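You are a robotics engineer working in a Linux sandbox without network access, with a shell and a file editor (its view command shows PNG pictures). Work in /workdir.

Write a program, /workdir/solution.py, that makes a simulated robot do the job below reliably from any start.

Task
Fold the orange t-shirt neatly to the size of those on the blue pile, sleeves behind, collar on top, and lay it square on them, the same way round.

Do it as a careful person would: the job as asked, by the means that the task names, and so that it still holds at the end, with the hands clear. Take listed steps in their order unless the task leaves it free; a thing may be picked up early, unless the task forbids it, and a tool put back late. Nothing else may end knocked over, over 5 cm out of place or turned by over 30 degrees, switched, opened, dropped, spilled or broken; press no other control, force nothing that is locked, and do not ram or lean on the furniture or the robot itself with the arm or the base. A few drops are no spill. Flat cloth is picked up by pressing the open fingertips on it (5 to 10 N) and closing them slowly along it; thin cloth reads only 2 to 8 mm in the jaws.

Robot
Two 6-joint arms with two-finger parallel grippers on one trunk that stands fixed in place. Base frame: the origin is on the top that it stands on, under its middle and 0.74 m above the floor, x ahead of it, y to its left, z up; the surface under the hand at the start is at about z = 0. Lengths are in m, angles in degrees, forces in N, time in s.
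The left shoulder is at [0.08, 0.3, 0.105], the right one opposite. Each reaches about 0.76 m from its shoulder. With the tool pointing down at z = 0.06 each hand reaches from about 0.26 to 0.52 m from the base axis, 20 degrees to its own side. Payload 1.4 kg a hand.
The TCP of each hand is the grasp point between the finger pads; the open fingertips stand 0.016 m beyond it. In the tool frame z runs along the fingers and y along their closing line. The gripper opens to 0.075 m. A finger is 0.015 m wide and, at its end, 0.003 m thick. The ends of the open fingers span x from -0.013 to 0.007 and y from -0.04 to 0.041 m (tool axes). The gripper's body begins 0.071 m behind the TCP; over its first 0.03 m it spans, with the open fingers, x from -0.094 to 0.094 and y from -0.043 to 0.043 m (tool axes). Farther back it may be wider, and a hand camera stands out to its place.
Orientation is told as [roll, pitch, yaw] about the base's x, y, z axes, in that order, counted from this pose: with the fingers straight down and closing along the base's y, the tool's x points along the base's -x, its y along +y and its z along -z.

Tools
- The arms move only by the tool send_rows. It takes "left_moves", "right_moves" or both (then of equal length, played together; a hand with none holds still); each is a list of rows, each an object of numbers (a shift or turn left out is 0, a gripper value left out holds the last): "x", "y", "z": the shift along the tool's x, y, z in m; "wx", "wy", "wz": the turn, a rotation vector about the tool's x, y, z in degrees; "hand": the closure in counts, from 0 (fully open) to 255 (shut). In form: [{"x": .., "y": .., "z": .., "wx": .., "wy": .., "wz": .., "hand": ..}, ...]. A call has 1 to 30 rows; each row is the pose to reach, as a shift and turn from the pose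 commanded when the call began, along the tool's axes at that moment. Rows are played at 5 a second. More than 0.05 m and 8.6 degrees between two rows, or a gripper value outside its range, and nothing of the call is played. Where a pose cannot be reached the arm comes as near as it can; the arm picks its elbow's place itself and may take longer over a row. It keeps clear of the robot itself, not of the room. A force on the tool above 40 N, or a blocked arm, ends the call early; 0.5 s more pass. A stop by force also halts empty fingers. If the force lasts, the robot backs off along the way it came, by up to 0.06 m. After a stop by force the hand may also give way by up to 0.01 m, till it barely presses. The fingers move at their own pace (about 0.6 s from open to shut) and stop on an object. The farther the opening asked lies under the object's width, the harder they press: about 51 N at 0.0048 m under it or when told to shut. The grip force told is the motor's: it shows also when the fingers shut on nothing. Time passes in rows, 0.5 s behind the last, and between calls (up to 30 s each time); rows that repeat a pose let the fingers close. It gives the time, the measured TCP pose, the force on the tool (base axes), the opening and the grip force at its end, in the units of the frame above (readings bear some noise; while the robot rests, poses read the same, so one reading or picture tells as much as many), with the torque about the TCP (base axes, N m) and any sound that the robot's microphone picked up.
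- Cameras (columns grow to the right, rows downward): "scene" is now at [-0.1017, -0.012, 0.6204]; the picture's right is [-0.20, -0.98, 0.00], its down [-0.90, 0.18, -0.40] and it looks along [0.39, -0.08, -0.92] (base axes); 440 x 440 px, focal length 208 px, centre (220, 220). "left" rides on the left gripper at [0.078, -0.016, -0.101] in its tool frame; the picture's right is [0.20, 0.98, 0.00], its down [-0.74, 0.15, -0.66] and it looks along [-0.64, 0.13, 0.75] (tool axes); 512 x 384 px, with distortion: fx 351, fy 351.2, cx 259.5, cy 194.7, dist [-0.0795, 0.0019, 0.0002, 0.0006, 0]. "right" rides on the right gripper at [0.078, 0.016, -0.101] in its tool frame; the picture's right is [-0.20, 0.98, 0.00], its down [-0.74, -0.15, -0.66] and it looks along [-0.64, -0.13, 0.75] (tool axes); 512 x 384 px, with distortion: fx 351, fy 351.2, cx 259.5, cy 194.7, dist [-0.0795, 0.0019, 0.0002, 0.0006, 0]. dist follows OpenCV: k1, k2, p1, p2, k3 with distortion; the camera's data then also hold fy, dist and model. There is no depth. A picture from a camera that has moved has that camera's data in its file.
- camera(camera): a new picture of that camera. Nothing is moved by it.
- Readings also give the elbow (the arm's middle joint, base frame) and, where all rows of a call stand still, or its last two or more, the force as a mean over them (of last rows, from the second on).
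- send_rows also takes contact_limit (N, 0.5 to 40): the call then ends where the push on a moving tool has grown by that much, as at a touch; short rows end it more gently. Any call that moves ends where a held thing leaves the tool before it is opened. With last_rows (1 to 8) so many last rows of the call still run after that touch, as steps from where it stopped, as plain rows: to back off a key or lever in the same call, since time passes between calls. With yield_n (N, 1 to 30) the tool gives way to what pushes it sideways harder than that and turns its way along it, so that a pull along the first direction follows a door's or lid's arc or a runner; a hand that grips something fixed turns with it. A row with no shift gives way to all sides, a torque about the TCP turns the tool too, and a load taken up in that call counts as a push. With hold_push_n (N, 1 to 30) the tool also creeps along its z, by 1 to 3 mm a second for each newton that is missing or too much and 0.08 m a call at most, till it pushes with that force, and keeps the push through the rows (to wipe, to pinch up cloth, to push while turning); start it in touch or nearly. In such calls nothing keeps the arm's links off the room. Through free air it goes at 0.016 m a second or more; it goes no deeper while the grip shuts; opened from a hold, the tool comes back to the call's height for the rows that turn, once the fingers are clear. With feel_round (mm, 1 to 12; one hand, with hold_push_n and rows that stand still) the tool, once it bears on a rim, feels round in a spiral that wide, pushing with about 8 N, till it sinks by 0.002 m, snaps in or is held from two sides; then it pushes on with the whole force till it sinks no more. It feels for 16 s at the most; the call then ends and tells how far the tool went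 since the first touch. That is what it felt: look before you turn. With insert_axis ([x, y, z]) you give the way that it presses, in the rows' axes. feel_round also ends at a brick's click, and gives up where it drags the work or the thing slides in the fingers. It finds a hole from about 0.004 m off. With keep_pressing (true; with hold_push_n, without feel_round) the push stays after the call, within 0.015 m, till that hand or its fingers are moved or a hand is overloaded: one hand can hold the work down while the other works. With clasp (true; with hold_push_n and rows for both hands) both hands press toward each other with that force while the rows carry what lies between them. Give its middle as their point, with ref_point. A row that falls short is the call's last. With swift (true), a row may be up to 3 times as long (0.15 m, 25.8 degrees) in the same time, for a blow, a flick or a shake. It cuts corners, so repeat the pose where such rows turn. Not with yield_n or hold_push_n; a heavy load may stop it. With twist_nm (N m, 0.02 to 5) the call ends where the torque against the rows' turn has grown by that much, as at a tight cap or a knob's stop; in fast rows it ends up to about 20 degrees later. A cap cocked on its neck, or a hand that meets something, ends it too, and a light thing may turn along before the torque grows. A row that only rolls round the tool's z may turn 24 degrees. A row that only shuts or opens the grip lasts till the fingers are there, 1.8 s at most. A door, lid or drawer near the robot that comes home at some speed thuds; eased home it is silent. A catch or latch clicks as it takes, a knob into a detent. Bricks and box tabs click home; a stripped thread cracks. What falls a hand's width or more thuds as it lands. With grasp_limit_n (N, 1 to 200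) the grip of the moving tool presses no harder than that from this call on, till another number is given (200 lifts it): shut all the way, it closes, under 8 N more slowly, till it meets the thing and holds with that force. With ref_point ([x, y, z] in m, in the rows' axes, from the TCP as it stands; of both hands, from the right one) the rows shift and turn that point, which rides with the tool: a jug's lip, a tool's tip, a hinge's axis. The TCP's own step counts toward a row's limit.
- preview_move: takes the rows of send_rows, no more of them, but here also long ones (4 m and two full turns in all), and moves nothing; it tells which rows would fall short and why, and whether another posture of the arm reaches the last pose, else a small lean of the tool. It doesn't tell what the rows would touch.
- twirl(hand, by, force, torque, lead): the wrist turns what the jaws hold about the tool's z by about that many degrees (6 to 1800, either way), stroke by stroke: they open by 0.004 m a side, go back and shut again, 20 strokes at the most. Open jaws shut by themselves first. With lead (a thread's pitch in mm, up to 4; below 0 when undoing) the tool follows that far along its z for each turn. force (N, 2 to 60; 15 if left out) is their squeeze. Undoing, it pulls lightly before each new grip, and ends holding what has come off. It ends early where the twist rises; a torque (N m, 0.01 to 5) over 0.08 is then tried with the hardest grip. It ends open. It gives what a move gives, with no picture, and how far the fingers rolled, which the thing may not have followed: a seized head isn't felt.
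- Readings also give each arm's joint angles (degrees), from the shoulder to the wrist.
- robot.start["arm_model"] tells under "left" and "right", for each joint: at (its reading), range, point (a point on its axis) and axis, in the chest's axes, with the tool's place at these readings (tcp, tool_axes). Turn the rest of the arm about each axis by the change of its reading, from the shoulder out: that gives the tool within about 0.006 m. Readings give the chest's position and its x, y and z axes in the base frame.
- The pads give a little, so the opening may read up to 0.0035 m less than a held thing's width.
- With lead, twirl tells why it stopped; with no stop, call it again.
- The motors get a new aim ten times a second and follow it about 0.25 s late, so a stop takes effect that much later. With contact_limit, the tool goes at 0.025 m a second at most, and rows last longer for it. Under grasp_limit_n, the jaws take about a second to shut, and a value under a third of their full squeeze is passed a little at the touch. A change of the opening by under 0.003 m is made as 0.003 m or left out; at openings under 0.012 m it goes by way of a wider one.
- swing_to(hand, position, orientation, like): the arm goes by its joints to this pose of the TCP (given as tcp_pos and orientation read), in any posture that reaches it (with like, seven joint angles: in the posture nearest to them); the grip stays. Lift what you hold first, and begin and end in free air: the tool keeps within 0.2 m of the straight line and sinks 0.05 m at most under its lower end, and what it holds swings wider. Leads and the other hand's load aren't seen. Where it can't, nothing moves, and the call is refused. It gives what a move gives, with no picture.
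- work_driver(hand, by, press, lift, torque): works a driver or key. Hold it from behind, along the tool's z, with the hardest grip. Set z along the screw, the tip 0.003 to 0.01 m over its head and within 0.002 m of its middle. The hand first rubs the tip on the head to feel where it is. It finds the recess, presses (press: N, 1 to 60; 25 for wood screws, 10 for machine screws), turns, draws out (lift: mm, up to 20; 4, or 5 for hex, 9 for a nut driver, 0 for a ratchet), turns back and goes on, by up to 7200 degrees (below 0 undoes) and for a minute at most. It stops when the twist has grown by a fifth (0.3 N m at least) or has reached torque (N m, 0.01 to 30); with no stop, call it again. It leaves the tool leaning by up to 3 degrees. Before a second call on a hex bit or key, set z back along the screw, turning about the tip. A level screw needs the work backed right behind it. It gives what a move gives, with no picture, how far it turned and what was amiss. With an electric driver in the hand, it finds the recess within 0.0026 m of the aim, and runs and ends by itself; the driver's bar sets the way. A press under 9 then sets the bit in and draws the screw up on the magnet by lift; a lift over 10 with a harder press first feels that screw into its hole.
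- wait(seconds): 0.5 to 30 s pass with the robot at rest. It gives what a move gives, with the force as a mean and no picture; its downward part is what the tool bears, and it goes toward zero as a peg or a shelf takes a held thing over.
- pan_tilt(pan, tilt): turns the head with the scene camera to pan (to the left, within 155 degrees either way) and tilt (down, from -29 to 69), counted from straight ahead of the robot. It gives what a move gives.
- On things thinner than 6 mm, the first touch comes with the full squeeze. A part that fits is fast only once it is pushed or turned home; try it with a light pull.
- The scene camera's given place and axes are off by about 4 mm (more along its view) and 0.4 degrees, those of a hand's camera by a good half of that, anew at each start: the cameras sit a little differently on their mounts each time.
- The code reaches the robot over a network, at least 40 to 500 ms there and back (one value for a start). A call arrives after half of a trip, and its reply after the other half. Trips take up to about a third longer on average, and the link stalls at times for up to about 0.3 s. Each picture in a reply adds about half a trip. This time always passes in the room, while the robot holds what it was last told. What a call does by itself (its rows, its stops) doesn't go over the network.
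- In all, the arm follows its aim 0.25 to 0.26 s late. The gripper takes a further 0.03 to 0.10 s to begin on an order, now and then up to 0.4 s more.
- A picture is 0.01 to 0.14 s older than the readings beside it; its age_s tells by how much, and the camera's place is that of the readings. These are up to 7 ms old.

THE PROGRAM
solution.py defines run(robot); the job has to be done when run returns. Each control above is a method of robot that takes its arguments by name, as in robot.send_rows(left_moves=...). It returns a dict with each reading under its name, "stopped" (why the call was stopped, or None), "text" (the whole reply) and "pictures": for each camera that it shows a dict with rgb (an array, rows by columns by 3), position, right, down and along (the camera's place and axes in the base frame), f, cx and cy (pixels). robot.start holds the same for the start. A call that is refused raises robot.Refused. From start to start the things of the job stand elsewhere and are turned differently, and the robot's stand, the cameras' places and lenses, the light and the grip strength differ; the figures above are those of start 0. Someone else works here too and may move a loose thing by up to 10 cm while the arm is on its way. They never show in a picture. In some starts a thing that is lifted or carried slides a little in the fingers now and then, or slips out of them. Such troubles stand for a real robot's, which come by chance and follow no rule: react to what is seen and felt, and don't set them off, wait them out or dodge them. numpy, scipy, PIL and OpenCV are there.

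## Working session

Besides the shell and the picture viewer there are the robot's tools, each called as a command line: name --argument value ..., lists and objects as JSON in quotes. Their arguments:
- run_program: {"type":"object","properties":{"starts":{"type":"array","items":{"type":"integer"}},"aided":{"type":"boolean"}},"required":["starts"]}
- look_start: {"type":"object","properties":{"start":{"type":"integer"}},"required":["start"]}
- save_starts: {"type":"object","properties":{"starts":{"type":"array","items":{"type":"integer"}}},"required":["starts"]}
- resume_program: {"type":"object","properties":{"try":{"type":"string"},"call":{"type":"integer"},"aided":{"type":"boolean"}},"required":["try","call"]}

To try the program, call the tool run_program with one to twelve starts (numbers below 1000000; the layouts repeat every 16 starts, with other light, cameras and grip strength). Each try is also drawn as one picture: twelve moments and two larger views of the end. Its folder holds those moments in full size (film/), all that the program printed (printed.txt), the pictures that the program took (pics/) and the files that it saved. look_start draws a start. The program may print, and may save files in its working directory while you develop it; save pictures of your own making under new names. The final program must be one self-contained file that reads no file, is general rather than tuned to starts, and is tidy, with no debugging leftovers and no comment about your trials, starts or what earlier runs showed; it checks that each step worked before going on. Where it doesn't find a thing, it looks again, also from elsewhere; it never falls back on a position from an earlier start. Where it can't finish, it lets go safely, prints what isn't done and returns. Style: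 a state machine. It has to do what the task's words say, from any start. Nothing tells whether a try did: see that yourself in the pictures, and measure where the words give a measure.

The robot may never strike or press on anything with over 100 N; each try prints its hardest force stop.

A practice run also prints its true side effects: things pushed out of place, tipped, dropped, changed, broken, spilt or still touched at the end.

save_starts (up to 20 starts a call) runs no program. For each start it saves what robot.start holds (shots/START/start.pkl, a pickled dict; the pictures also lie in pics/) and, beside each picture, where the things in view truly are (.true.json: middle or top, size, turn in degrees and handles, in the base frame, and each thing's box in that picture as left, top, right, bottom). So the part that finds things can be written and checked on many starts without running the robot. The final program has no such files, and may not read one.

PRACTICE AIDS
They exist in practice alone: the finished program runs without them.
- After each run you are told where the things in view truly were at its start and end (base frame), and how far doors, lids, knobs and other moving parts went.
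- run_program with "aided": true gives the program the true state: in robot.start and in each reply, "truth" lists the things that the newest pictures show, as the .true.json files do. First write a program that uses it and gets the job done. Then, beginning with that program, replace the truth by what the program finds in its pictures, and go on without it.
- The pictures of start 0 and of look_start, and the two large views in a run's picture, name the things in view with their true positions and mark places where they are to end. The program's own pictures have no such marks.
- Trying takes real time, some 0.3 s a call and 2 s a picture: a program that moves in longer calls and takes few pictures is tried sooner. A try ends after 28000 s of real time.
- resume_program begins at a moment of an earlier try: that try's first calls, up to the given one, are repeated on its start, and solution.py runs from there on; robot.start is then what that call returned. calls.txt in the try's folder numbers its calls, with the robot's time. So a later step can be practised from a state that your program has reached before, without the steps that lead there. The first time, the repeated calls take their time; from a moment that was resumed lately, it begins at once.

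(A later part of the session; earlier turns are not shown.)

```bash
cd /workdir; cat src/e_tocarry.py src/b_see.py
```

```text
# ---------------------------------------------------------------- carrying the folded shirt onto the pile

CARRY_BITE = np.array([0.036, 0.026])       # from the packet's closed end and its side to a grip
# The hands' height, how far the collar then trails behind them, and how far before their places they come into line.
# The lower they stay, the better the packet's flaps stay shut; only the last takes it over the pile's top.
CARRIES = np.array([[0.15, 0.11, 0.172], [0.17, 0.08, 0.172], [0.19, 0.055, 0.172], [0.245, 0.02, 0.2]])
LIFT = np.array([[0.05, 0.007, 0], [0.11, 0.022, 10], [0.15, 0.047, 20], [0.19, 0.085, 25], [0.245, 0.12, 25]])     # height, way back, lean
LANDING = np.array([[0.103, 0.127, 22], [0.088, 0.09, 22], [0.063, 0.052, 20], [0.038, 0.026, 15], [0.014, 0.003, 10]])
HOP = np.array([[0.05, 0.015, 15], [0.1, 0.04, 20], [0.05, 0.021, 15], [0.014, 0.003, 10]])
TAUT = 0.014
POSTS = np.array([[0.06, 0.3], [0.06, -0.3], [0.01, 0]])


def closed_corners(packet, goal):
    """Where the hands hold the packet; each takes the corner that suits its reach at the goal."""
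    def spots(body, way):
        return {side: body.point(body.length / 2 - CARRY_BITE[0], way * sign * (body.width / 2 - CARRY_BITE[1])) for side, sign in SIGN.items()}

    return spots(packet, min((1, -1), key=lambda way: max(np.linalg.norm(spot - ARM_BASE[side]) for side, spot in spots(goal, way).items())))


def between(start, end, count):
    """The bodies on the way from one to the other, along a new first axis."""
    t = np.linspace(0, 1, count).reshape(-1, *[1] * max(start.axis.ndim, end.axis.ndim))
    turn = nearest_turn(heading(end.axis) - heading(start.axis), 0)
    return start.moved(start.centre + t * (end.centre - start.centre), direction(heading(start.axis) + t[..., 0] * turn))


def hand_line(spots, axis, back):
    """The line between the two hands as a body with no length, drawn back from these spots."""
    line = spots["left"] - spots["right"]
    ahead = -left_of(line) * np.sign((-left_of(line) * axis).sum(-1, keepdims=True))
    return Oblong((spots["left"] + spots["right"]) / 2 - back * axis, ahead, 0.0, np.linalg.norm(line, axis=-1).mean())


def carrying_costs(planner, places, goal, height, trail, entry):
    """For each place of the packet: the cost of taking it up there and bringing it into line with the pile."""
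    spots = closed_corners(places, goal)
    lines = between(hand_line(spots, places.axis, np.interp(height, *LIFT.T[:2])),
                    hand_line(closed_corners(goal, goal), goal.axis, entry), 8)
    hanging = np.array([lines.point(-back * trail, across) for back in (0.3, 0.8) for across in (-0.09, -0.03, 0.03, 0.09)])
    steps = np.diff(lines.point(-trail, 0), axis=0)
    costs = 1.5 * np.linalg.norm(steps, axis=-1).sum(0) + 25 * (height - CARRIES[0, 0])
    if height < CARRIES[-1, 0]:
        costs += 15 * np.maximum(0, -(steps * lines.axis[1:]).sum(-1)).sum(0)
        costs += 60 * np.maximum(0, 0.005 - planner.pile.distance(hanging)).max((0, 1)) + BARRED * (planner.table.floor(places.centre) > 0)
    costs += 60 * np.maximum(0, 0.05 - np.linalg.norm(hanging[..., None, :] - POSTS, axis=-1)).max((0, 1, 3))
    costs += 0.4 * nearest_turn(heading(places.axis) - heading(goal.axis), 0) ** 2
    return costs + planner.pair_cost(spots["left"], spots["right"])


def sliding_costs(planner, packet, places):
    """For each hand and place: the cost of sliding the packet there."""
    ways = between(packet, places, 6)
    rim = np.array([ways.point(*spot)[1:] for spot in packet.own(points_along(packet.corners(), 0.04))])
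    costs = 1 + 2 * np.linalg.norm(places.centre - packet.centre, axis=-1) + 0.3 * nearest_turn(heading(places.axis) - heading(packet.axis), 0) ** 2
    costs += 60 * np.maximum(0, 0.025 - sample(planner.clear, rim)).max((0, 1)) + 40 * np.maximum(0, 0.015 - sample(planner.inside, rim)).max((0, 1))
    return {side: costs + 0.5 * sample(planner.pinching[side], ways.centre).max(0) for side in SIDES}


class Carry:
    """Both hands hold the corners of the packet's closed end up, so that the collar end trails behind them."""

    def __init__(self, hands, packet, goal, height, entry):
        self.hands, self.packet, self.goal, self.height, self.entry = hands, packet, goal, height, entry
        self.floor, self.spots = hands.table.floor(packet.centre), closed_corners(packet, goal)
        self.signs = {side: np.sign(packet.own(spot)[1]) for side, spot in self.spots.items()}
        self.grips = {side: Grip(spot, -direction(heading(packet.axis) + self.signs[side] * np.radians(25)),
                                 opening=0.04 if self.floor else 0.055, slack=30, floor=self.floor, thick=not self.floor)
                      for side, spot in self.spots.items()}
        self.ends = closed_corners(goal, goal)
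        choose_frames(hands, self.grips, self.ends, nearest_turn(heading(goal.axis) - heading(packet.axis), 0))
        hands.plan({side: [self.grips[side].pose(0, z) for z in (0.12, 0.01)] + path
                    for side, path in self._paths(self._way()).items()})

    def _line(self, back):
        return hand_line({side: grip.spot for side, grip in self.grips.items()}, self.packet.axis, back)

    def _on_pile(self, rows):
        return [(hand_line(self.ends, self.goal.axis, back), self.hands.table.pile_top + z, lean) for z, back, lean in rows]

    def _way(self):
        rise = self.height - self.floor
        lift = np.vstack([LIFT[LIFT[:, 0] < rise], resampled(LIFT, LIFT[:, 0], [rise])])
        stations = [(self._line(back), self.floor + z, lean) for z, back, lean in lift]
        last, lean = hand_line(self.ends, self.goal.axis, self.entry), lift[-1, 2]
        way = between(stations[-1][0], last, 6)
        stations += [(last.moved(centre, axis), self.height, lean) for centre, axis in zip(way.centre[1:], way.axis[1:])]
        return stations + [(last, 0.18, lean)] * int(self.height == CARRIES[-1, 0]) + self._on_pile(LANDING)

    def _paths(self, stations):
        """A station gives the hands' line, its height, and how far the fingertips lean toward the collar."""
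        first = heading(self._line(0).axis)
        return {side: [(at(line.point(0, self.signs[side] * (line.width / 2 + TAUT)), z),
                        turned(at(left_of(line.axis), 0), np.radians(lean)) @ turned(UPRIGHT, heading(line.axis) - first) @ grip.frame, None)
                       for line, z, lean in stations] for side, grip in self.grips.items()}

    def _go(self, stations):
        self.hands.follow(self._paths(stations), step=0.035)
        if not all(map(self.hands.holds, SIDES)):
            raise Trouble("the shirt slipped out of the fingers")

    def bring(self):
        """Up, across into line with the pile, and down over its edge, which keeps the cloth in tension."""
        self.ends = {side: end + self.grips[side].spot - self.spots[side] for side, end in self.ends.items()}
        self._go(self._way())

    def adjust(self, seen):
        """Takes most of the packet's weight and lays it down again, moved from where it is seen toward the goal."""
        ahead, aside = self.goal.own(seen.centre)
        turn = np.clip(0.7 * nearest_turn(heading(self.goal.axis) - heading(seen.axis), 0), -0.1, 0.1)
        wanted = seen.moved(self.goal.point(max(ahead, 0), 0), direction(heading(seen.axis) + turn))
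        self.ends = {side: wanted.point(*seen.own(end)) for side, end in self.ends.items()}
        self._go(self._on_pile(HOP))


class Slide:
    """One hand presses on the packet's middle and takes it along over the table."""

    def __init__(self, hands, side, packet, place):
        self.hands, self.side, self.place = hands, side, place
        self.turn = 1.1 * nearest_turn(heading(place.axis) - heading(packet.axis), 0)
        self.grip = Grip(packet.centre, packet.axis, opening=0.07, border=False)
        choose_frames(hands, {side: self.grip}, {side: place.centre}, self.turn)
        hands.plan({side: [self.grip.pose(0.07, z) for z in (0.12, 0.01)] + brushing(self.grip, place.centre, self.turn, 0.0)})


def choose_carry(hands, planner, packet, goal, may_slide):
    """A carry from where the packet lies, or else a slide to a place that suits a carry better."""
    x, y, turn = (values.ravel() for values in np.meshgrid(
        np.arange(0.12, 0.56, 0.02), np.arange(-0.36, 0.37, 0.02), np.radians(np.arange(-100, 101, 10))))
    places = packet.moved(np.vstack([packet.centre, np.c_[x, y]]), np.vstack([packet.axis, direction(heading(goal.axis) + turn)]))
    carrying, sliding = [carrying_costs(planner, places, goal, *how) for how in CARRIES], sliding_costs(planner, packet, places)
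    (heights, _, entries), costs = CARRIES[np.argmin(carrying, 0)].T, np.min(carrying, 0)
    costs[1:] += np.minimum(*sliding.values())[1:] + (0 if may_slide else np.inf)
    for _ in range(30 if may_slide else 1):
        k = costs.argmin()
        place, side = packet.moved(places.centre[k], places.axis[k]), min(SIDES, key=lambda side: sliding[side][k])
        try:
            carry = Carry(hands, place, goal, heights[k], entries[k])
            hands.robot.note("CARRY", k and side, place.centre.round(3), np.degrees(heading(place.axis)).round(), "z", heights[k], "cost %.1f (carry %.1f, as is %.1f)" % (costs[k], np.min(carrying, 0)[k], np.min(carrying, 0)[0]), "tilts", [int(np.degrees(np.arccos(-f[2, 2]))) for f in [g.frame for g in carry.grips.values()]], "tries", _)  # DBG
            return Slide(hands, side, packet, place) if k else carry
        except Trouble as trouble:
            hands.robot.note("no carry", k and side, place.centre.round(3), np.degrees(heading(place.axis)).round(), trouble)  # DBG
            costs[(np.linalg.norm(places.centre - place.centre, axis=1) < 0.035) & (places.axis @ place.axis > 0.96)] = np.inf
    raise Trouble("the hands cannot carry the shirt to the pile")
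# ---------------------------------------------------------------- seeing

CELL = 0.002                                # the top view's grid
MAP_X, MAP_Y = 0.8, 0.6                     # its far and left borders
MAP_SHAPE = (420, 600)
FINGER_HULL = np.array([[x, y, z] for z, xs, ys in ((0.0, (-0.004, 0.004), (-0.001, 0.004)),
                                                    (-0.075, (-0.02, 0.02), (-0.001, 0.026)))
                        for x in xs for y in ys])


def to_cell(xy):
    """Column and row of the top view."""
    xy = np.asarray(xy, float)
    return np.stack([MAP_Y - xy[..., 1], MAP_X - xy[..., 0]], -1) / CELL


def from_cell(cell):
    cell = np.asarray(cell, float)
    return np.stack([MAP_X - cell[..., 1] * CELL, MAP_Y - cell[..., 0] * CELL], -1)


MAP_XY = from_cell(np.stack(np.meshgrid(np.arange(MAP_SHAPE[1]), np.arange(MAP_SHAPE[0])), -1))


def project(picture, points):
    ray = points - picture["position"]
    depth = np.maximum(ray @ picture["along"], 1e-3)
    x, y = ray @ picture["right"] / depth, ray @ picture["down"] / depth
    if "dist" in picture:
        r2 = np.minimum(x * x + y * y, 2.0)
        bulge = 1 + picture["dist"][0] * r2 + picture["dist"][1] * r2 * r2
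        x, y = x * bulge, y * bulge
    return np.stack([picture["cx"] + picture["f"] * x, picture["cy"] + picture.get("fy", picture["f"]) * y], -1)


def top_view(picture, height):
    """The picture as a map of the level plane at that height."""
    pixels = project(picture, np.dstack([MAP_XY, np.full(MAP_SHAPE, height)])) - 0.5
    return cv2.remap(np.ascontiguousarray(picture["rgb"]), pixels.astype(np.float32), None, cv2.INTER_CUBIC)


def disc(radius):
    return cv2.getStructuringElement(cv2.MORPH_ELLIPSE, (2 * radius + 1, 2 * radius + 1))


def largest_patch(mask):
    count, labels, stats, _ = cv2.connectedComponentsWithStats(mask.astype(np.uint8))
    if count < 2:
        return np.zeros(mask.shape, bool)
    return labels == 1 + stats[1:, cv2.CC_STAT_AREA].argmax()


def is_orange(view):
    r, g, b = np.moveaxis(view.astype(np.float32), -1, 0)
    return (r - b > 0.42 * r) & (r - g > 0.27 * r) & (r > 35)


def is_blue(view):
    r, g, b = np.moveaxis(view.astype(np.float32), -1, 0)
    return (b - r > 0.4 * b) & (b > 50)


def orange_patch(view):
    closed = cv2.morphologyEx(is_orange(view).astype(np.uint8), cv2.MORPH_CLOSE, disc(2))
    return ndimage.binary_fill_holes(largest_patch(closed))


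def blue_patch(view):
    opened = cv2.morphologyEx(is_blue(view).astype(np.uint8), cv2.MORPH_OPEN, disc(2))
    return ndimage.binary_fill_holes(largest_patch(opened))


def finger_pixels(picture, tip, frame, opening):
    """Where the hand's own fingers cover its picture."""
    covered = np.zeros(picture["rgb"].shape[:2], np.uint8)
    for sign in (-1, 1):
        corners = FINGER_HULL * [1, sign, 1] + [0, sign * opening / 2, 0]
        outline = cv2.convexHull(project(picture, tip + corners @ frame.T).astype(np.int32))
        cv2.fillConvexPoly(covered, outline, 1)
    return cv2.dilate(covered, disc(5)) > 0


def seen_shift(picture, hidden, patch, levels, spot):
    """How far from its place in the patch a hand's camera sees the outline round this spot, and how well it fits."""
    signs = np.where(is_orange(picture["rgb"]), 1.0, -1.0) * ~hidden
    seen = np.min([top_view({**picture, "rgb": signs.astype(np.float32)}, level) for level in levels], 0)
    seen *= np.exp(-((MAP_XY - spot) ** 2).sum(-1) / (2 * 0.04 ** 2))
    search, reach = 16, 45
    centre = tuple(np.round(to_cell(spot)).astype(float))
    window = cv2.getRectSubPix(seen, (2 * reach + 1,) * 2, centre)
    outline = cv2.getRectSubPix(np.where(patch, 1, -1).astype(np.float32), (2 * (reach + search) + 1,) * 2, centre)
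    cells = np.stack(np.meshgrid(*[np.arange(-search, search + 1)] * 2), -1)
    score = cv2.matchTemplate(outline, window, cv2.TM_CCORR) - 0.35 * (cells ** 2).sum(-1)
    return CELL * cells.reshape(-1, 2)[score.argmax()][::-1], score.max() / (np.abs(window).sum() + 1e-6)


def sample(grid, xy):
    cell = np.round(to_cell(xy)).astype(int)
    return grid[cell[..., 1].clip(0, MAP_SHAPE[0] - 1), cell[..., 0].clip(0, MAP_SHAPE[1] - 1)]


def is_dark(view):
    """Dark as the grippers are, and the floor."""
    near = (np.abs(MAP_XY - [0.27, 0]) < [0.17, 0.35]).all(-1)
    return view.max(-1) < 0.5 * np.percentile(view[near, 1], 70)


def matched(body, spots, signs, evidence, reach, turn, reluctance):
    """The body, shifted and turned so that its spots (in its own axes) agree best with a map of evidence."""
    evidence, best = cv2.GaussianBlur(evidence.astype(np.float32), (0, 0), 1.5), np.zeros(3)
    for scale, steps in ((1, 21), (0.2, 15)):
        shifts, turns = np.linspace(-1, 1, steps) * reach * scale, np.linspace(-1, 1, 9) * turn * scale
        changes = best + np.stack(np.meshgrid(shifts, shifts, turns), -1).reshape(-1, 3)
        axes = direction(heading(body.axis) + changes[:, 2:])
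        places = body.centre + changes[:, None, :2] + spots[:, :1] * axes + spots[:, 1:] * left_of(axes)
        scores = (sample(evidence, places) * signs).mean(-1) - reluctance * np.linalg.norm(changes * [1, 1, 0.08], axis=1)
        best = changes[scores.argmax()]
    return body.moved(body.centre + best[:2], direction(heading(body.axis) + best[2]))


def signed_distance(mask):
    """Distance to the mask's border in m, positive inside."""
    inside = cv2.distanceTransform(mask.astype(np.uint8), cv2.DIST_L2, 5)
    outside = cv2.distanceTransform((~mask).astype(np.uint8), cv2.DIST_L2, 5)
    return (inside - outside + np.where(mask, -0.5, 0.5)) * CELL
```

```bash
cd /workdir; cat src/a_arm.py; cat dev/dbg.py dev/cap.py
```

```text
import itertools

import cv2
import numpy as np
from scipy import ndimage, optimize
from scipy.spatial.transform import Rotation

# ---------------------------------------------------------------- the arms

SIDES = ("left", "right")
SIGN = {"left": 1, "right": -1}
ARM_BASE = {"left": np.array([0.06, 0.3]), "right": np.array([0.06, -0.3])}
SHOULDER = np.array([0.02, 0.105])          # out from the first axis, and up
UPPER_ARM, FOREARM, FOREARM_BEND = 0.264, 0.2522, np.radians(13.76)
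WRIST_LINK = 0.074
TIP_BEYOND_TCP = 0.016
WRIST_TO_TIP = np.array([0.044, 0.0, 0.166 + TIP_BEYOND_TCP])   # tool axes
JOINT_LOW = np.radians([-140, -60, 20, -85, -80, -114])
JOINT_HIGH = np.radians([140, 115, 168, 85, 80, 114])
UPRIGHT = [0, 0, 1]
TOOL_DOWN = np.diag([-1.0, 1.0, -1.0])
TOOL_AHEAD = np.array([[0.0, 0, 1], [0, 1, 0], [-1, 0, 0]])
FULL_OPENING = 0.075
ELBOW_SIDEWAYS = 0.365                      # the elbows may always go this far out
GRIPPER_BALLS = np.array([[0, 0.035, -0.015], [0, -0.035, -0.015], [-0.078, 0.052, -0.073], [-0.078, -0.052, -0.073],
                          [-0.06, 0, -0.1], [-0.01, 0.055, -0.085], [-0.01, -0.055, -0.085], [0.087, -0.02, -0.122],
                          [-0.045, 0, -0.176]])          # of the left hand; the right one mirrors it
ARM_RADII = np.array([0.018, 0.018, 0.019, 0.019, 0.036, 0.018, 0.018, 0.016, 0.041,    # gripper
                      0.042, 0.049, 0.09, 0.08])                                        # wrist, upper arm
HULL_BALLS = np.array([[0, 0, -0.1], [-0.075, 0.035, -0.1], [-0.075, -0.035, -0.1], [0.08, 0, -0.124], -WRIST_TO_TIP])
HULL_RADII = np.array([0.05, 0.025, 0.025, 0.028, 0.048])                               # housing, camera, wrist
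ARM_ROOM = 0.006                            # kept free between the arms
HEAD_POST = np.array([[0.024, 0, 0], [-0.194, 0, 0.5]])
ROW_TURN = np.radians(8.1)
STATION_GAPS = (0.05, 0.017)                # the wrist is checked this often along a path; more often where it is tight
WRIST_OFFSETS = np.radians(np.stack(np.meshgrid(
    np.arange(-50, 121, 10), np.arange(-45, 46, 15), np.arange(-45, 46, 15)), -1).reshape(-1, 3))


class Trouble(Exception):
    """A step that cannot be carried out as planned."""


def unit(v):
    v = np.asarray(v, float)
    return v / (np.linalg.norm(v, axis=-1, keepdims=True) + 1e-12)


def heading(v):
    return np.arctan2(v[..., 1], v[..., 0])


def direction(angle):
    return np.stack([np.cos(angle), np.sin(angle)], -1)


def left_of(v):
    return np.asarray(v)[..., ::-1] * [-1, 1]


def at(xy, z):
    return np.insert(np.asarray(xy, float), 2, z, axis=-1)


def turned(axis, angle):
    return Rotation.from_rotvec(unit(axis) * np.asarray(angle, float)[..., None]).as_matrix()


def nearest_turn(angle, to):
    return to + (angle - to + np.pi) % (2 * np.pi) - np.pi


def resampled(values, given, wanted):
    return np.stack([np.interp(wanted, given, column) for column in values.T], -1)


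def tool_frame(yaw, tilt):
    """Tool axes with the fingers leaning by tilt toward yaw and closing level, across yaw."""
    angles = np.stack(np.broadcast_arrays(-np.asarray(tilt, float), yaw), -1)
    return Rotation.from_euler("yz", angles).as_matrix() @ TOOL_DOWN


def solve_arm(side, tip, frame):
    """Closed-form inverse kinematics for any number of poses: joints, reachable, elbow, wrist."""
    wrist = tip - frame @ WRIST_TO_TIP
    out = wrist[..., :2] - ARM_BASE[side]
    swing = np.arctan2(out[..., 1], out[..., 0])
    ahead = np.stack([np.cos(swing), np.sin(swing), 0 * swing], -1)
    across = np.stack([-np.sin(swing), np.cos(swing), 0 * swing], -1)
    fingers = frame[..., 2]
    splay = np.arcsin(np.clip((fingers * across).sum(-1), -1, 1))
    pitch = np.arctan2(fingers[..., 2], (fingers * ahead).sum(-1))
    r = np.linalg.norm(out, axis=-1) - WRIST_LINK * np.cos(pitch) - SHOULDER[0]
    z = wrist[..., 2] - WRIST_LINK * np.sin(pitch) - SHOULDER[1]
    cos_bend = (r * r + z * z - UPPER_ARM ** 2 - FOREARM ** 2) / (2 * UPPER_ARM * FOREARM)
    bend = np.arccos(np.clip(cos_bend, -1, 1))
    upper = np.arctan2(z, r) + np.arctan2(FOREARM * np.sin(bend), UPPER_ARM + FOREARM * np.cos(bend))
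    fore = upper - bend - FOREARM_BEND
    below = ahead * np.sin(pitch)[..., None] - np.cos(pitch)[..., None] * [0, 0, 1]
    roll = np.arctan2(-(frame[..., 1] * below).sum(-1), (frame[..., 0] * below).sum(-1))
    joints = np.stack([swing, np.pi / 2 - upper, bend + FOREARM_BEND, fore - pitch, splay, roll], -1)
    elbow = at(ARM_BASE[side], SHOULDER[1]) + ahead * (SHOULDER[0] + UPPER_ARM * np.cos(upper))[..., None]
    elbow[..., 2] += UPPER_ARM * np.sin(upper)
    reachable = ((joints > JOINT_LOW) & (joints < JOINT_HIGH)).all(-1) & (np.abs(cos_bend) < 0.96)
    return joints, reachable, elbow, wrist


def distance_to_segment(points, a, b):
    along, offset = (b - a)[..., None, :], points - a[..., None, :]
    t = np.clip((offset * along).sum(-1) / (along * along).sum(-1), 0, 1)
    return np.linalg.norm(offset - t[..., None] * along, axis=-1)


def balls_on_hand(tip, frame, centres):
    return tip[..., None, :] + np.swapaxes(frame @ centres.T, -1, -2)


def arm_balls(side, tip, frame):
    joints, _, elbow, wrist = solve_arm(side, tip, frame)
    swing, pitch = joints[..., 0], np.pi / 2 - joints[..., 1:4].sum(-1)
    link = np.stack([np.cos(swing) * np.cos(pitch), np.sin(swing) * np.cos(pitch), np.sin(pitch)], -1)
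    back = np.stack([-np.cos(swing) * np.sin(pitch), -np.sin(swing) * np.sin(pitch), np.cos(pitch)], -1)
    upper_arm = elbow + 0.6 * (at(ARM_BASE[side], SHOULDER[1]) - elbow)
    gripper = balls_on_hand(tip, frame, GRIPPER_BALLS * [1, SIGN[side], 1])
    return np.concatenate([gripper, np.stack([wrist + 0.065 * back, wrist - 0.072 * link, elbow, upper_arm], -2)], -2)


def room_between(balls, others):
    """The gap between two arms, each given by its balls."""
    gaps = np.linalg.norm(balls[..., :, None, :] - others[..., None, :, :], axis=-1)
    return (gaps - ARM_RADII[:, None] - ARM_RADII).min((-1, -2))


def room_to_body(side, balls):
    """How far the hand stays from its upper arm, from the arms' feet and columns, and from the head's post."""
    hand, elbow = balls[..., :9, :], balls[..., 11, :]
    gaps = [distance_to_segment(hand, at(ARM_BASE[side], SHOULDER[1]), elbow) - 0.052, distance_to_segment(hand, *HEAD_POST) - 0.039]
    for base, girth in ((ARM_BASE[side], 0.057), (ARM_BASE[other(side)], 0.075)):
        foot = at(base, 0.016)
        gaps += [distance_to_segment(hand, foot + [-0.011, 0.06, 0], foot + [-0.011, -0.06, 0]) - 0.064,
                 distance_to_segment(hand, foot, at(base, SHOULDER[1])) - girth]
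    wrist = distance_to_segment(balls[..., 9:11, :], *HEAD_POST) - 0.039
    return (np.concatenate([np.min(gaps, 0), wrist], -1) - ARM_RADII[:11]).min(-1)


class Oblong:
    """A rectangle on the table; axis points along its length."""

    def __init__(self, centre, axis, length, width):
        self.centre, self.axis, self.length, self.width = np.asarray(centre, float), unit(axis), length, width

    def point(self, along, across):
        return self.centre + along * self.axis + across * left_of(self.axis)

    def own(self, xy):
        return (xy - self.centre) @ np.c_[self.axis, left_of(self.axis)]

    def corners(self):
        return self.point(np.array([[0.5], [0.5], [-0.5], [-0.5]]) * self.length, np.array([[0.5], [-0.5], [-0.5], [0.5]]) * self.width)

    def moved(self, centre, axis):
        return Oblong(centre, axis, self.length, self.width)

    def distance(self, xy):
        """Distance from its border, negative inside."""
        beyond = np.abs(self.own(xy)) - [self.length / 2, self.width / 2]
        return np.linalg.norm(np.maximum(beyond, 0), axis=-1) + np.minimum(beyond.max(-1), 0)


class Table:
    """What stands round the hands: the top with its edges, the room at the sides, and the pile."""

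    def __init__(self):
        self.far, self.edge, self.room = 0.5, dict.fromkeys(SIDES, 0.4), dict.fromkeys(SIDES, 0.42)
        self.pile, self.pile_top = None, 0.042

    def inside(self, xy):
        return np.minimum.reduce([self.far - xy[..., 0], self.edge["left"] - xy[..., 1], self.edge["right"] + xy[..., 1]])

    def floor(self, xy):
        return self.pile_top * (self.pile.distance(xy) < 0)

    def usable(self, side, tip, frame):
        _, reachable, elbow, _ = solve_arm(side, tip, frame)
        hull = balls_on_hand(tip, frame, HULL_BALLS)
        gaps = [hull[..., 2], self.room["left"] - hull[..., 1], self.room["right"] + hull[..., 1]]
        if self.pile is not None:
            gaps.append(np.hypot(np.maximum(self.pile.distance(hull[..., :2]), 0),
                                 np.maximum(hull[..., 2] - self.pile_top, 0)) - 0.008)
        clear = (np.min(gaps, 0) - HULL_RADII).min(-1) > 0.006
        clear &= SIGN[side] * elbow[..., 1] < max(ELBOW_SIDEWAYS, self.room[side] - 0.06)
        return reachable & clear & (room_to_body(side, arm_balls(side, tip, frame)) > 0.015)


def wrist_angles(side, tip, frame):
    """Pitch in the arm's plane, splay out of it and roll, the last two kept within their ranges."""
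    joints = solve_arm(side, tip, frame)[0]
    pitch = np.pi / 2 - joints[1] - joints[2] - joints[3]
    return np.r_[pitch, np.clip(joints[4:], JOINT_LOW[4:] + 1e-3, JOINT_HIGH[4:] - 1e-3)]


def wrist_frame(side, tip, angles):
    local = Rotation.from_euler("YZX", angles.reshape(-1, 3) * [-1, 1, 1]).as_matrix() @ TOOL_AHEAD
    local = local.reshape(*angles.shape, 3)
    out = tip[..., :2] - ARM_BASE[side]
    aside = np.clip((local @ WRIST_TO_TIP)[..., 1] / np.linalg.norm(out, axis=-1), -1, 1)
    swing = np.arctan2(out[..., 1], out[..., 0]) - np.arcsin(aside)
    return Rotation.from_euler("z", swing.reshape(-1, 1)).as_matrix().reshape(local.shape) @ local


def eased_wrist(table, side, tips, wanted, others):
    """Wrist angles along a path that keep it in reach and clear, as near to the wanted ones as may be."""
    angles = wanted[1:, None] + WRIST_OFFSETS
    spots = np.broadcast_to(tips[1:, None], angles.shape)
    frames = wrist_frame(side, spots, angles)
    usable = table.usable(side, spots, frames)
    offsets, totals, trail = np.zeros((1, 3)), np.zeros(1), []
    for k, good in enumerate(usable):
        if not good.any():
            raise Trouble(f"the {side} hand cannot reach {tips[k + 1].round(3)}")
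        options = WRIST_OFFSETS[good]
        cost = (options ** 2).sum(-1) * (10 if tips[k + 1, 2] < 0.03 else 1)
        if others is not None:
            room = room_between(arm_balls(side, spots[k, good], frames[k, good]), others[k + 1])
            cost = cost + 400 * np.maximum(0, ARM_ROOM + 0.012 - room)
        best = cost.argsort()[:150]
        steps = totals[:, None] + 4 * ((offsets[:, None] - options[best]) ** 2).sum(-1)
        offsets, totals = options[best], steps.min(0) + cost[best]
        trail.append((offsets, steps.argmin(0)))
    eased, choice = wanted.copy(), totals.argmin()
    for k in range(len(trail), 0, -1):
        eased[k] += trail[k - 1][0][choice]
        choice = trail[k - 1][1][choice]
    return eased


def other(side):
    return SIDES[1 - SIDES.index(side)]


class Hands:
    """Moves the fingertips along paths in the base frame and keeps track of the commanded poses."""

    def __init__(self, robot, table):
        self.robot, self.table = robot, table
        self.reading = robot.start
        self.aim = {side: self.measured(side) for side in SIDES}
        self.opening = dict.fromkeys(SIDES, FULL_OPENING)
        self.adrift = set(SIDES)            # hands whose aims are taken from readings, so some millimetres off

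    def measured(self, side):
        frame = Rotation.from_euler("xyz", self.reading[side + "_orientation"], degrees=True).as_matrix() @ TOOL_DOWN
        return np.array(self.reading[side + "_tcp_pos"]) + TIP_BEYOND_TCP * frame[:, 2], frame

    def tip(self, side):
        return self.aim[side][0].copy()

    def lag(self, side):
        return self.aim[side][0] - self.measured(side)[0]

    def width(self, side):
        return self.reading[side + "_gripper_width"]

    def holds(self, side):
        return self.opening[side] == 0 and self.width(side) > 0.0004

    def picture(self, camera):
        return self.robot.camera(camera=camera)["pictures"][camera]

    def swing(self, side, tip, frame):
        angles = Rotation.from_matrix(frame @ TOOL_DOWN).as_euler("xyz", degrees=True)
        tcp = tip - TIP_BEYOND_TCP * frame[:, 2]
        self.reading = self.robot.swing_to(hand=side, position=tcp.tolist(), orientation=angles.tolist())
        self.aim[side] = (tip, frame)
        self.adrift.discard(side)

    def plan(self, paths, step=0.045, swift=False):
        """Rows for paths: per hand, equally many waypoints (tip, frame or None, opening or None)."""
        waypoints = {side: self._states(side, path) for side, path in paths.items()}
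        for gap in STATION_GAPS:
            states = self._timed(waypoints, gap, step, swift)
            if self._room(states).min() > min(ARM_ROOM, self._room({}).min() - 0.002):
                return {side: list(zip(*self._poses(side, state), state[:, 6])) for side, state in states.items()}
        raise Trouble("the arms would come too near each other")

    def _timed(self, states, gap, step, swift):
        """The eased states, one for each row."""
        lengths = np.max([np.linalg.norm(np.diff(state[:, :3], axis=0), axis=1) for state in states.values()], 0)
        corners = np.r_[0, np.cumsum(np.ceil(lengths / gap + 1e-6))].astype(int)
        states = {side: resampled(state, corners, np.arange(corners[-1] + 1)) for side, state in states.items()}
        self._ease(states)
        fine = np.linspace(0, corners[-1], 8 * corners[-1] + 1)
        sizes = np.max([self._row_sizes(side, resampled(state, np.arange(len(state)), fine), step, swift)
                        for side, state in states.items()], 0)
        progress = np.r_[0, np.cumsum(sizes + 1e-6)]
        marks = [np.linspace(a, b, int(b - a + 0.999) + 1 + (b - a < 1e-3))[1:]
                 for a, b in zip(progress[8 * corners[:-1]], progress[8 * corners[1:]])]
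        times = np.interp(np.concatenate(marks), progress, fine)
        return {side: resampled(state, np.arange(len(state)), times) for side, state in states.items()}

    def can_follow(self, paths):
        try:
            return bool(self.plan(paths))
        except Trouble:
            return False

    def _states(self, side, path):
        """Tip, wrist angles and opening: as they are now, then at each waypoint."""
        (tip, frame), opening = self.aim[side], self.opening[side]
        states = [np.r_[tip, wrist_angles(side, tip, frame), opening]]
        for tip, new_frame, new_opening in path:
            frame = frame if new_frame is None else new_frame
            opening = opening if new_opening is None else new_opening
            states.append(np.r_[tip, wrist_angles(side, np.asarray(tip, float), frame), opening])
        return np.array(states)

    @staticmethod
    def _poses(side, state):
        return state[:, :3], wrist_frame(side, state[:, :3], state[:, 3:6])

    def _balls(self, side, states):
        return arm_balls(side, *(self._poses(side, states[side]) if side in states else self.aim[side]))

    def _room(self, states):
        return room_between(*(self._balls(side, states) for side in SIDES))

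    def _ease(self, states):
        """Turns the wrists away from what was asked where the reach or the other arm needs it."""
        wanted = {side: state[:, 3:6].copy() for side, state in states.items()}
        for side, state in states.items():
            if not self.table.usable(side, *self._poses(side, state[1:])).all():
                state[:, 3:6] = eased_wrist(self.table, side, state[:, :3], wanted[side], None)
        for side in 2 * list(states):
            if self._room(states)[1:].min() > ARM_ROOM + 0.004:
                return
            others = np.broadcast_to(self._balls(other(side), states), (len(states[side]), len(ARM_RADII), 3))
            states[side][:, 3:6] = eased_wrist(self.table, side, states[side][:, :3], wanted[side], others)

    def _row_sizes(self, side, state, step, swift):
        tips, frames = self._poses(side, state)
        shifts = np.linalg.norm(np.diff(tips - TIP_BEYOND_TCP * frames[:, :, 2], axis=0), axis=1)
        turns = Rotation.from_matrix(np.swapaxes(frames[:-1], 1, 2) @ frames[1:]).magnitude()
        return np.maximum(shifts / step, turns / (3 * ROW_TURN if swift else ROW_TURN))

    def follow(self, paths, step=0.045, swift=False):
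        self.play(self.plan(paths, step, swift), swift)

    def play(self, rows, swift=False):
        for first in range(0, len(next(iter(rows.values()))), 30):
            call = {"swift": True} if swift else {}
            for side, part in rows.items():
                part = part[first:first + 30]
                call[side + "_moves"] = [self._row(side, *pose) for pose in part]
                self.aim[side], self.opening[side] = part[-1][:2], part[-1][2]
            self.reading = self.robot.send_rows(**call)
            astray = max(np.linalg.norm(self.lag(side)) for side in rows) > 0.05
            if self.reading["stopped"] or astray or "out of reach" in self.reading["text"]:
                self.adrift.update(rows)
                self.aim.update({side: self.measured(side) for side in rows})
                raise Trouble(f"a move ended early: {self.reading['stopped'] or 'it fell short'}")

    def _row(self, side, tip, frame, opening):
        tip0, frame0 = self.aim[side]
        shift = frame0.T @ (tip - tip0 - TIP_BEYOND_TCP * (frame - frame0)[:, 2])
        turn = Rotation.from_matrix(frame0.T @ frame).as_rotvec(degrees=True)
        values = [*shift, *turn, np.clip(255 * (1 - opening / FULL_OPENING), 0, 255)]
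        return dict(zip(("x", "y", "z", "wx", "wy", "wz", "hand"), map(float, values)))
import os,time,pickle,warnings,traceback,json
warnings.simplefilter('ignore')
START=int(''.join(ch for ch in os.getcwd().split('start')[-1].split('_')[0] if ch.isdigit()) or 0) if 'start' in os.getcwd() else -1
class Spy:
    def __init__(s,r): s.r=r; s.start=r.start; s.n=0; s.log=open('log.txt','w'); s.truth=r.start.get('truth'); s.t0=time.time(); s.clock=0
    def note(s,*a): print('#%d t%.0f'%(s.n,s.clock),*a,file=s.log,flush=True)
    def __getattr__(s,name):
        def f(**k):
            s.n+=1
            try: r=getattr(s.r,name)(**k)
            except Exception as e:
                print(s.n,name,'REFUSED',e,file=s.log,flush=True); raise
            s.clock=r.get('clock',s.clock)
            if r.get('truth') is not None: s.truth=r['truth']
            msg=''
            if 'left_tcp_pos' in r:
                for h in ('left','right'):
                    if h+'_moves' in k or k.get('hand')==h: msg+=' %s %s F%s w%.4f g%.0f'%(h[0].upper(),r[h+'_tcp_pos'],r[h+'_ft_force'],r[h+'_gripper_width'],r[h+'_grip_force'])
                if name=='send_rows': msg+=' n=%d'%len(k.get('left_moves') or k.get('right_moves'))
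            if r.get('stopped'): msg+=' STOP '+str(r['stopped'])
            if name=='send_rows':
                extra=[l for l in r['text'].split('\n') if not l.startswith(('left_','right_','chest','clock','head pan','left joints allow','right joints allow'))]
                if extra: msg+=' | '+' | '.join(extra)
            if name=='camera':
                pickle.dump({'pic':r['pictures'][k['camera']],'truth':r.get('truth')},open('cam%03d.pkl'%s.n,'wb'))
                msg+=' '+k['camera']
                for t in r.get('truth') or []:
                    if 'orange' in t['name']: msg+=' oc %s neck %s open %s top %s'%(t.get('own_corners'),t.get('neck'),t.get('lies_open'),t.get('top_z'))
            print('  %d %s t%.1f w%.0f%s'%(s.n,name,s.clock,time.time()-s.t0,msg),file=s.log,flush=True)
            return r
        return f
    def tee(s):
        t=[x for x in s.truth or [] if 'orange' in x['name']]
        return t[0] if t else None
def save_top(spy,view,tag,pts=(),lines=(),truth=True):
    im=np.ascontiguousarray(view[...,::-1]).copy()
    t=spy.tee() if truth else None
    if t and 'own_corners' in t:
        for p,c,l in zip(t['own_corners']+[t['neck']],[(0,255,0)]*2+[(255,255,0)]*2+[(255,0,255)],'01234'):
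            cv2.circle(im,tuple(int(v) for v in to_cell(np.array(p[:2]))),3,c,-1)
    for p in pts: cv2.drawMarker(im,tuple(int(v) for v in to_cell(np.array(p[:2]))),(0,0,255),cv2.MARKER_CROSS,9,1)
    for l in lines: cv2.polylines(im,[to_cell(np.array(l)[:,:2]).round().astype(np.int32)],False,(255,255,255),1)
    cv2.imwrite('t%03d_%s.jpg'%(spy.n,tag),im[50:410,50:550],[cv2.IMWRITE_JPEG_QUALITY,92])
def true_pose(robot):
    t=robot.tee()
    if not t or 'corners' not in t: return
    c=np.array(t['corners'])[:,:2]; n=np.array(t['neck'])[:2]; m=c.mean(0)
    e=[c[1]-c[0]+c[2]-c[3],c[2]-c[1]+c[3]-c[0]]; e=max(e+[-e[0],-e[1]],key=lambda v:unit(v)@(m-n)); w=abs((c[2]-c[0])@left_of(unit(e)))
    b=max([x for x in robot.start['truth']+robot.truth if 'blue' in x['name']][::-1],key=lambda x:x['centre'][2]>0.02); ax=direction(np.radians(b['yaw']+90)); ax*=np.sign(ax@e); P=Oblong(b['centre'][:2],ax,0.229,0.189)
    robot.note('TRUE mid',P.own(m).round(3),'turn %.0f'%np.degrees(nearest_turn(heading(e)-heading(ax),0)),'size %.3f x %.3f'%(np.linalg.norm(e)/2,w),'neck',P.own(n).round(3),'top',t['top_z'],'pile',b['centre'][:2],b['yaw'])
TIME_CAP=290
```

```bash
cd /workdir; ls runs | tail -50 | tr '\n' ' '; echo; cat dev/dig.sh dev/sheet.py dev/t_two.py dev/ed.py; cat dev/t_route.py
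```

```text
068_start35 068_start37 068_start39 068_start40 068_start41 068_start42 068_start43 068_start44 068_start45 069_start44 070_start33 071_start33 072_start33 073_start0 073_start2 073_start4 073_start6 074_start33 075_start33 076_start33 077_start33 078_start33 079_start33 080_start33 081_start33 082_start48 082_start49 082_start50 082_start51 082_start52 082_start54 082_start56 082_start57 082_start58 082_start59 082_start61 082_start63 083_start33 084_start33 085_start33 086_start33 087_start33 088_start33 089_start33 090_start33 091_start33 092_start33 093_start33 094_start33 095_start33 
#!/bin/bash
# dig.sh RUN START [from] : log digest
grep -hE "^#|STOP" /workdir/runs/$1_*start$2/log.txt | sed -E 's/np.float[0-9]+//g; s/([0-9]\.[0-9]{4})[0-9]+/\1/g' | grep -v "STATE assess\|holds {}\|corners" | awk -v f=${3:-0} -v t=${4:-9999} '{n=$1; sub("#","",n); if (n+0>=f && n+0<=t) print}' | cut -c1-230
import sys,glob,cv2,numpy as np,re
# sheet.py RUN pattern width starts... : one row per start
run,pat,w=sys.argv[1],sys.argv[2],int(sys.argv[3]); starts=sys.argv[4:] or sorted((d.split('start')[-1] for d in glob.glob(f'/workdir/runs/{run}_*')),key=int)
cols=1760//w; cells=[]
for s in starts:
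    fs=[f for f in sorted(glob.glob(f'/workdir/runs/{run}_*start{s}/t*.jpg')) if re.search(pat,f.split('/')[-1])]
    row=[]
    for f in fs:
        im=cv2.imread(f); h=int(w*0.72); k=min(w/im.shape[1],h/im.shape[0]); im=cv2.resize(im,None,fx=k,fy=k,interpolation=cv2.INTER_AREA if k<1 else cv2.INTER_CUBIC)[:h,:w]
        c=np.zeros((h,w,3),np.uint8); c[:im.shape[0],:im.shape[1]]=im
        t=f's{s} '+f.split('/')[-1][1:-4]; cv2.putText(c,t,(2,12),0,0.45,(0,0,0),3); cv2.putText(c,t,(2,12),0,0.45,(0,255,255),1); row.append(c)
    cells.append(row)
n=max(map(len,cells)); blank=np.zeros((int(w*0.72),w,3),np.uint8)
if n<=cols//2 or n==1:
    flat=[c for r in cells for c in r+[blank]*(n-len(r))]; cols=cols//n*n
else:
    cols=min(cols,n); flat=[c for r in cells for c in r+[blank]*(-len(r)%cols)]
flat+=[blank]*(-len(flat)%cols)
cv2.imwrite('/tmp/a.png',np.vstack([np.hstack(flat[i:i+cols]) for i in range(0,len(flat),cols)]))
import sys; sys.path.insert(0,'/workdir/dev')
exec(open('/workdir/dev/ld.py').read())
def setup(k):
    s,t=shot(k); T=Table(); measure_table(T,s['pictures']['scene'])
    b=max([x for x in t if 'blue' in x['name']],key=lambda x:x['centre'][2])
    PL={0:(0.266,0.238,30),1:(0.404,-0.183,171),2:(0.365,-0.209,168),3:(0.352,-0.151,171),4:(0.247,0.321,2),5:(0.315,-0.233,157),6:(0.347,-0.284,156),7:(0.353,-0.303,-175),8:(0.226,-0.108,-161),9:(0.326,-0.16,171),10:(0.309,-0.168,177),11:(0.587,0.073,-105),12:(0.261,0.311,-5),13:(0.277,-0.289,-161),14:(0.263,0.251,6),15:(0.286,-0.184,179)}[k%16]
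    T.pile=Oblong(PL[:2],direction(np.radians(PL[2])),0.226,0.19); return s,T
A=np.radians(np.stack(np.meshgrid(np.arange(-150,11,10),np.arange(-75,76,15),np.arange(-110,111,10)),-1).reshape(-1,3))
def station(T,g,q,z):
    best=(9,)
    for sg in (1,-1):
        O={}
        for s in SIDES:
            tip=at(g.point(q-g.length/2,sg*SIGN[s]*0.075),z); tips=np.broadcast_to(tip,A.shape); F=wrist_frame(s,tips,A); ok=T.usable(s,tips,F)
            inward=-direction(heading(g.axis)+sg*SIGN[s]*np.radians(20)); lean=turned(at(left_of(g.axis),0),np.radians(15))
            dev=np.min([Rotation.from_matrix(np.swapaxes(F,1,2)@(lean@tool_frame(heading(inward)+f,0.))).magnitude() for f in (np.pi/2,-np.pi/2)],0)
            i=[j for j in dev.argsort() if ok[j]][:400]
            if i: O[s]=(arm_balls(s,tips[i],F[i]),dev[i])
        if len(O)<2: continue
        room=room_between(O['left'][0][:,None],O['right'][0]); c=np.where(room>0.01,O['left'][1][:,None]**2+O['right'][1]**2,99)
        i,j=np.unravel_index(c.argmin(),c.shape)
        if c[i,j]<best[0]: best=(c[i,j],int(np.degrees(O['left'][1][i])),int(np.degrees(O['right'][1][j])))
    return '%3d/%-3d'%best[1:] if len(best)>1 else '   -   '
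def one(k):
    s,T=setup(k); g=Oblong(T.pile.centre,-T.pile.axis,0.226,0.19)
    print(k,'far %.2f'%T.far,'edge %.2f %.2f room %.2f %.2f'%(*T.edge.values(),*T.room.values()),' '.join(station(T,g,q,z) for q,z in ((0.04,0.14),(0.08,0.135),(0.12,0.115),(0.16,0.08),(0.195,0.056))),flush=True)
if __name__=='__main__':
    import multiprocessing as mp
    with mp.Pool(2) as p: p.map(one,range(16),1)
import glob
def _p(f): return '/workdir/'+f if '.' in f else glob.glob('/workdir/src/'+f+'*.py')[0]
def sub(f,a,b):
    f=_p(f); s=open(f).read(); assert s.count(a)==1,(f,s.count(a),a); open(f,'w').write(s.replace(a,b))
def cut(f,a,b,new):
    """replace from the start of a up to (not including) b"""
    f=_p(f); s=open(f).read(); i=s.index(a); j=s.index(b,i) if b else len(s); open(f,'w').write(s[:i]+new+s[j:])
# planned routes from a hem hold, face up and face down, in all layouts
import sys,os; sys.path.insert(0,'/workdir/dev')
from fake import Fake
exec(open('/workdir/dev/t_two.py').read().split('A=np.radians')[0]); exec(open('/workdir/dev/dbg.py').read())
def planner(k):
    s,T=setup(k); d=f'/tmp/fk_start{k}_c'; os.makedirs(d,exist_ok=True); os.chdir(d)
    r=Spy(Fake(k)); H=Hands(r,T); park(H); f=f'/tmp/planner{k}.pkl'
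    if os.path.exists(f) and not os.environ.get('NEW'): P=pickle.load(open(f,'rb')); P.hands=H
    else: P=Planner(H); P.hands=None; pickle.dump(P,open(f,'wb')); P.hands=H
    return P,T
def one(k):
    P,T=planner(k); ims=[]; out='%2d far %.2f L %.2f '%(k,T.far,T.edge['left'])
    for hold in HEM_HOLDS:
        im=np.full(MAP_SHAPE+(3,),60,np.uint8); poly(im,[[0,T.edge['left']],[T.far,T.edge['left']],[T.far,-T.edge['right']],[0,-T.edge['right']]],(120,120,120))
        for o in ROBOT_FEET: poly(im,o.corners(),(200,200,200))
        poly(im,T.pile.corners(),(255,100,0)); out+=' | %.1f:'%P.to_go[hold]
        for col in ((0,140,255),(0,255,0),(255,0,255),(255,255,255)):
            pts=HANDLES[list(hold)]; lay=P.best_lay[hold]; pl=lambda uv:lay.place(as_held(pts,uv)[0]); poly(im,pl(SHIRT_OUTLINE),col); Hs=pl(HANDLES)
            ready=as_held(pts,pts)[1] and (P.first_side<0) not in hold; c={h:P.pair_cost(Hs[h[0]],Hs[h[1]]) for h in HOLDS}; nxt=min(c,key=lambda h:c[h]+P.to_go[h])
            if ready and 2*P.pair_cost(*pl(P.fold_hold))<c[nxt]+P.to_go[nxt]: out+=' fold(%.1f)'%P.pair_cost(*pl(P.fold_hold)); poly(im,pl(P.fold_hold),col,False); break
            out+=' %d%d(%.1f,in %.3f)'%(*nxt,c[nxt],T.inside(Hs[list(nxt)]).min()); poly(im,Hs[list(nxt)],col,False); hold=nxt
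        im=cv2.resize(im[40:410,60:540],None,fx=0.45,fy=0.45,interpolation=cv2.INTER_AREA); label(im,str(k)); ims.append(im)
    print(out,flush=True); return np.hstack(ims)
if __name__=='__main__':
    import multiprocessing as mp
    with mp.Pool(2) as p: grid(p.map(one,[int(a) for a in sys.argv[1:]] or range(16),1),4)
```

```bash
cd /workdir; python3 dev/sheet.py 082 t 146 48 49 50 51 52 54 56 57 58 59 61 63; python3 -c "
import cv2; print(cv2.imread('/tmp/a.png').shape)"
```

```text
(1470, 1752, 3)
```

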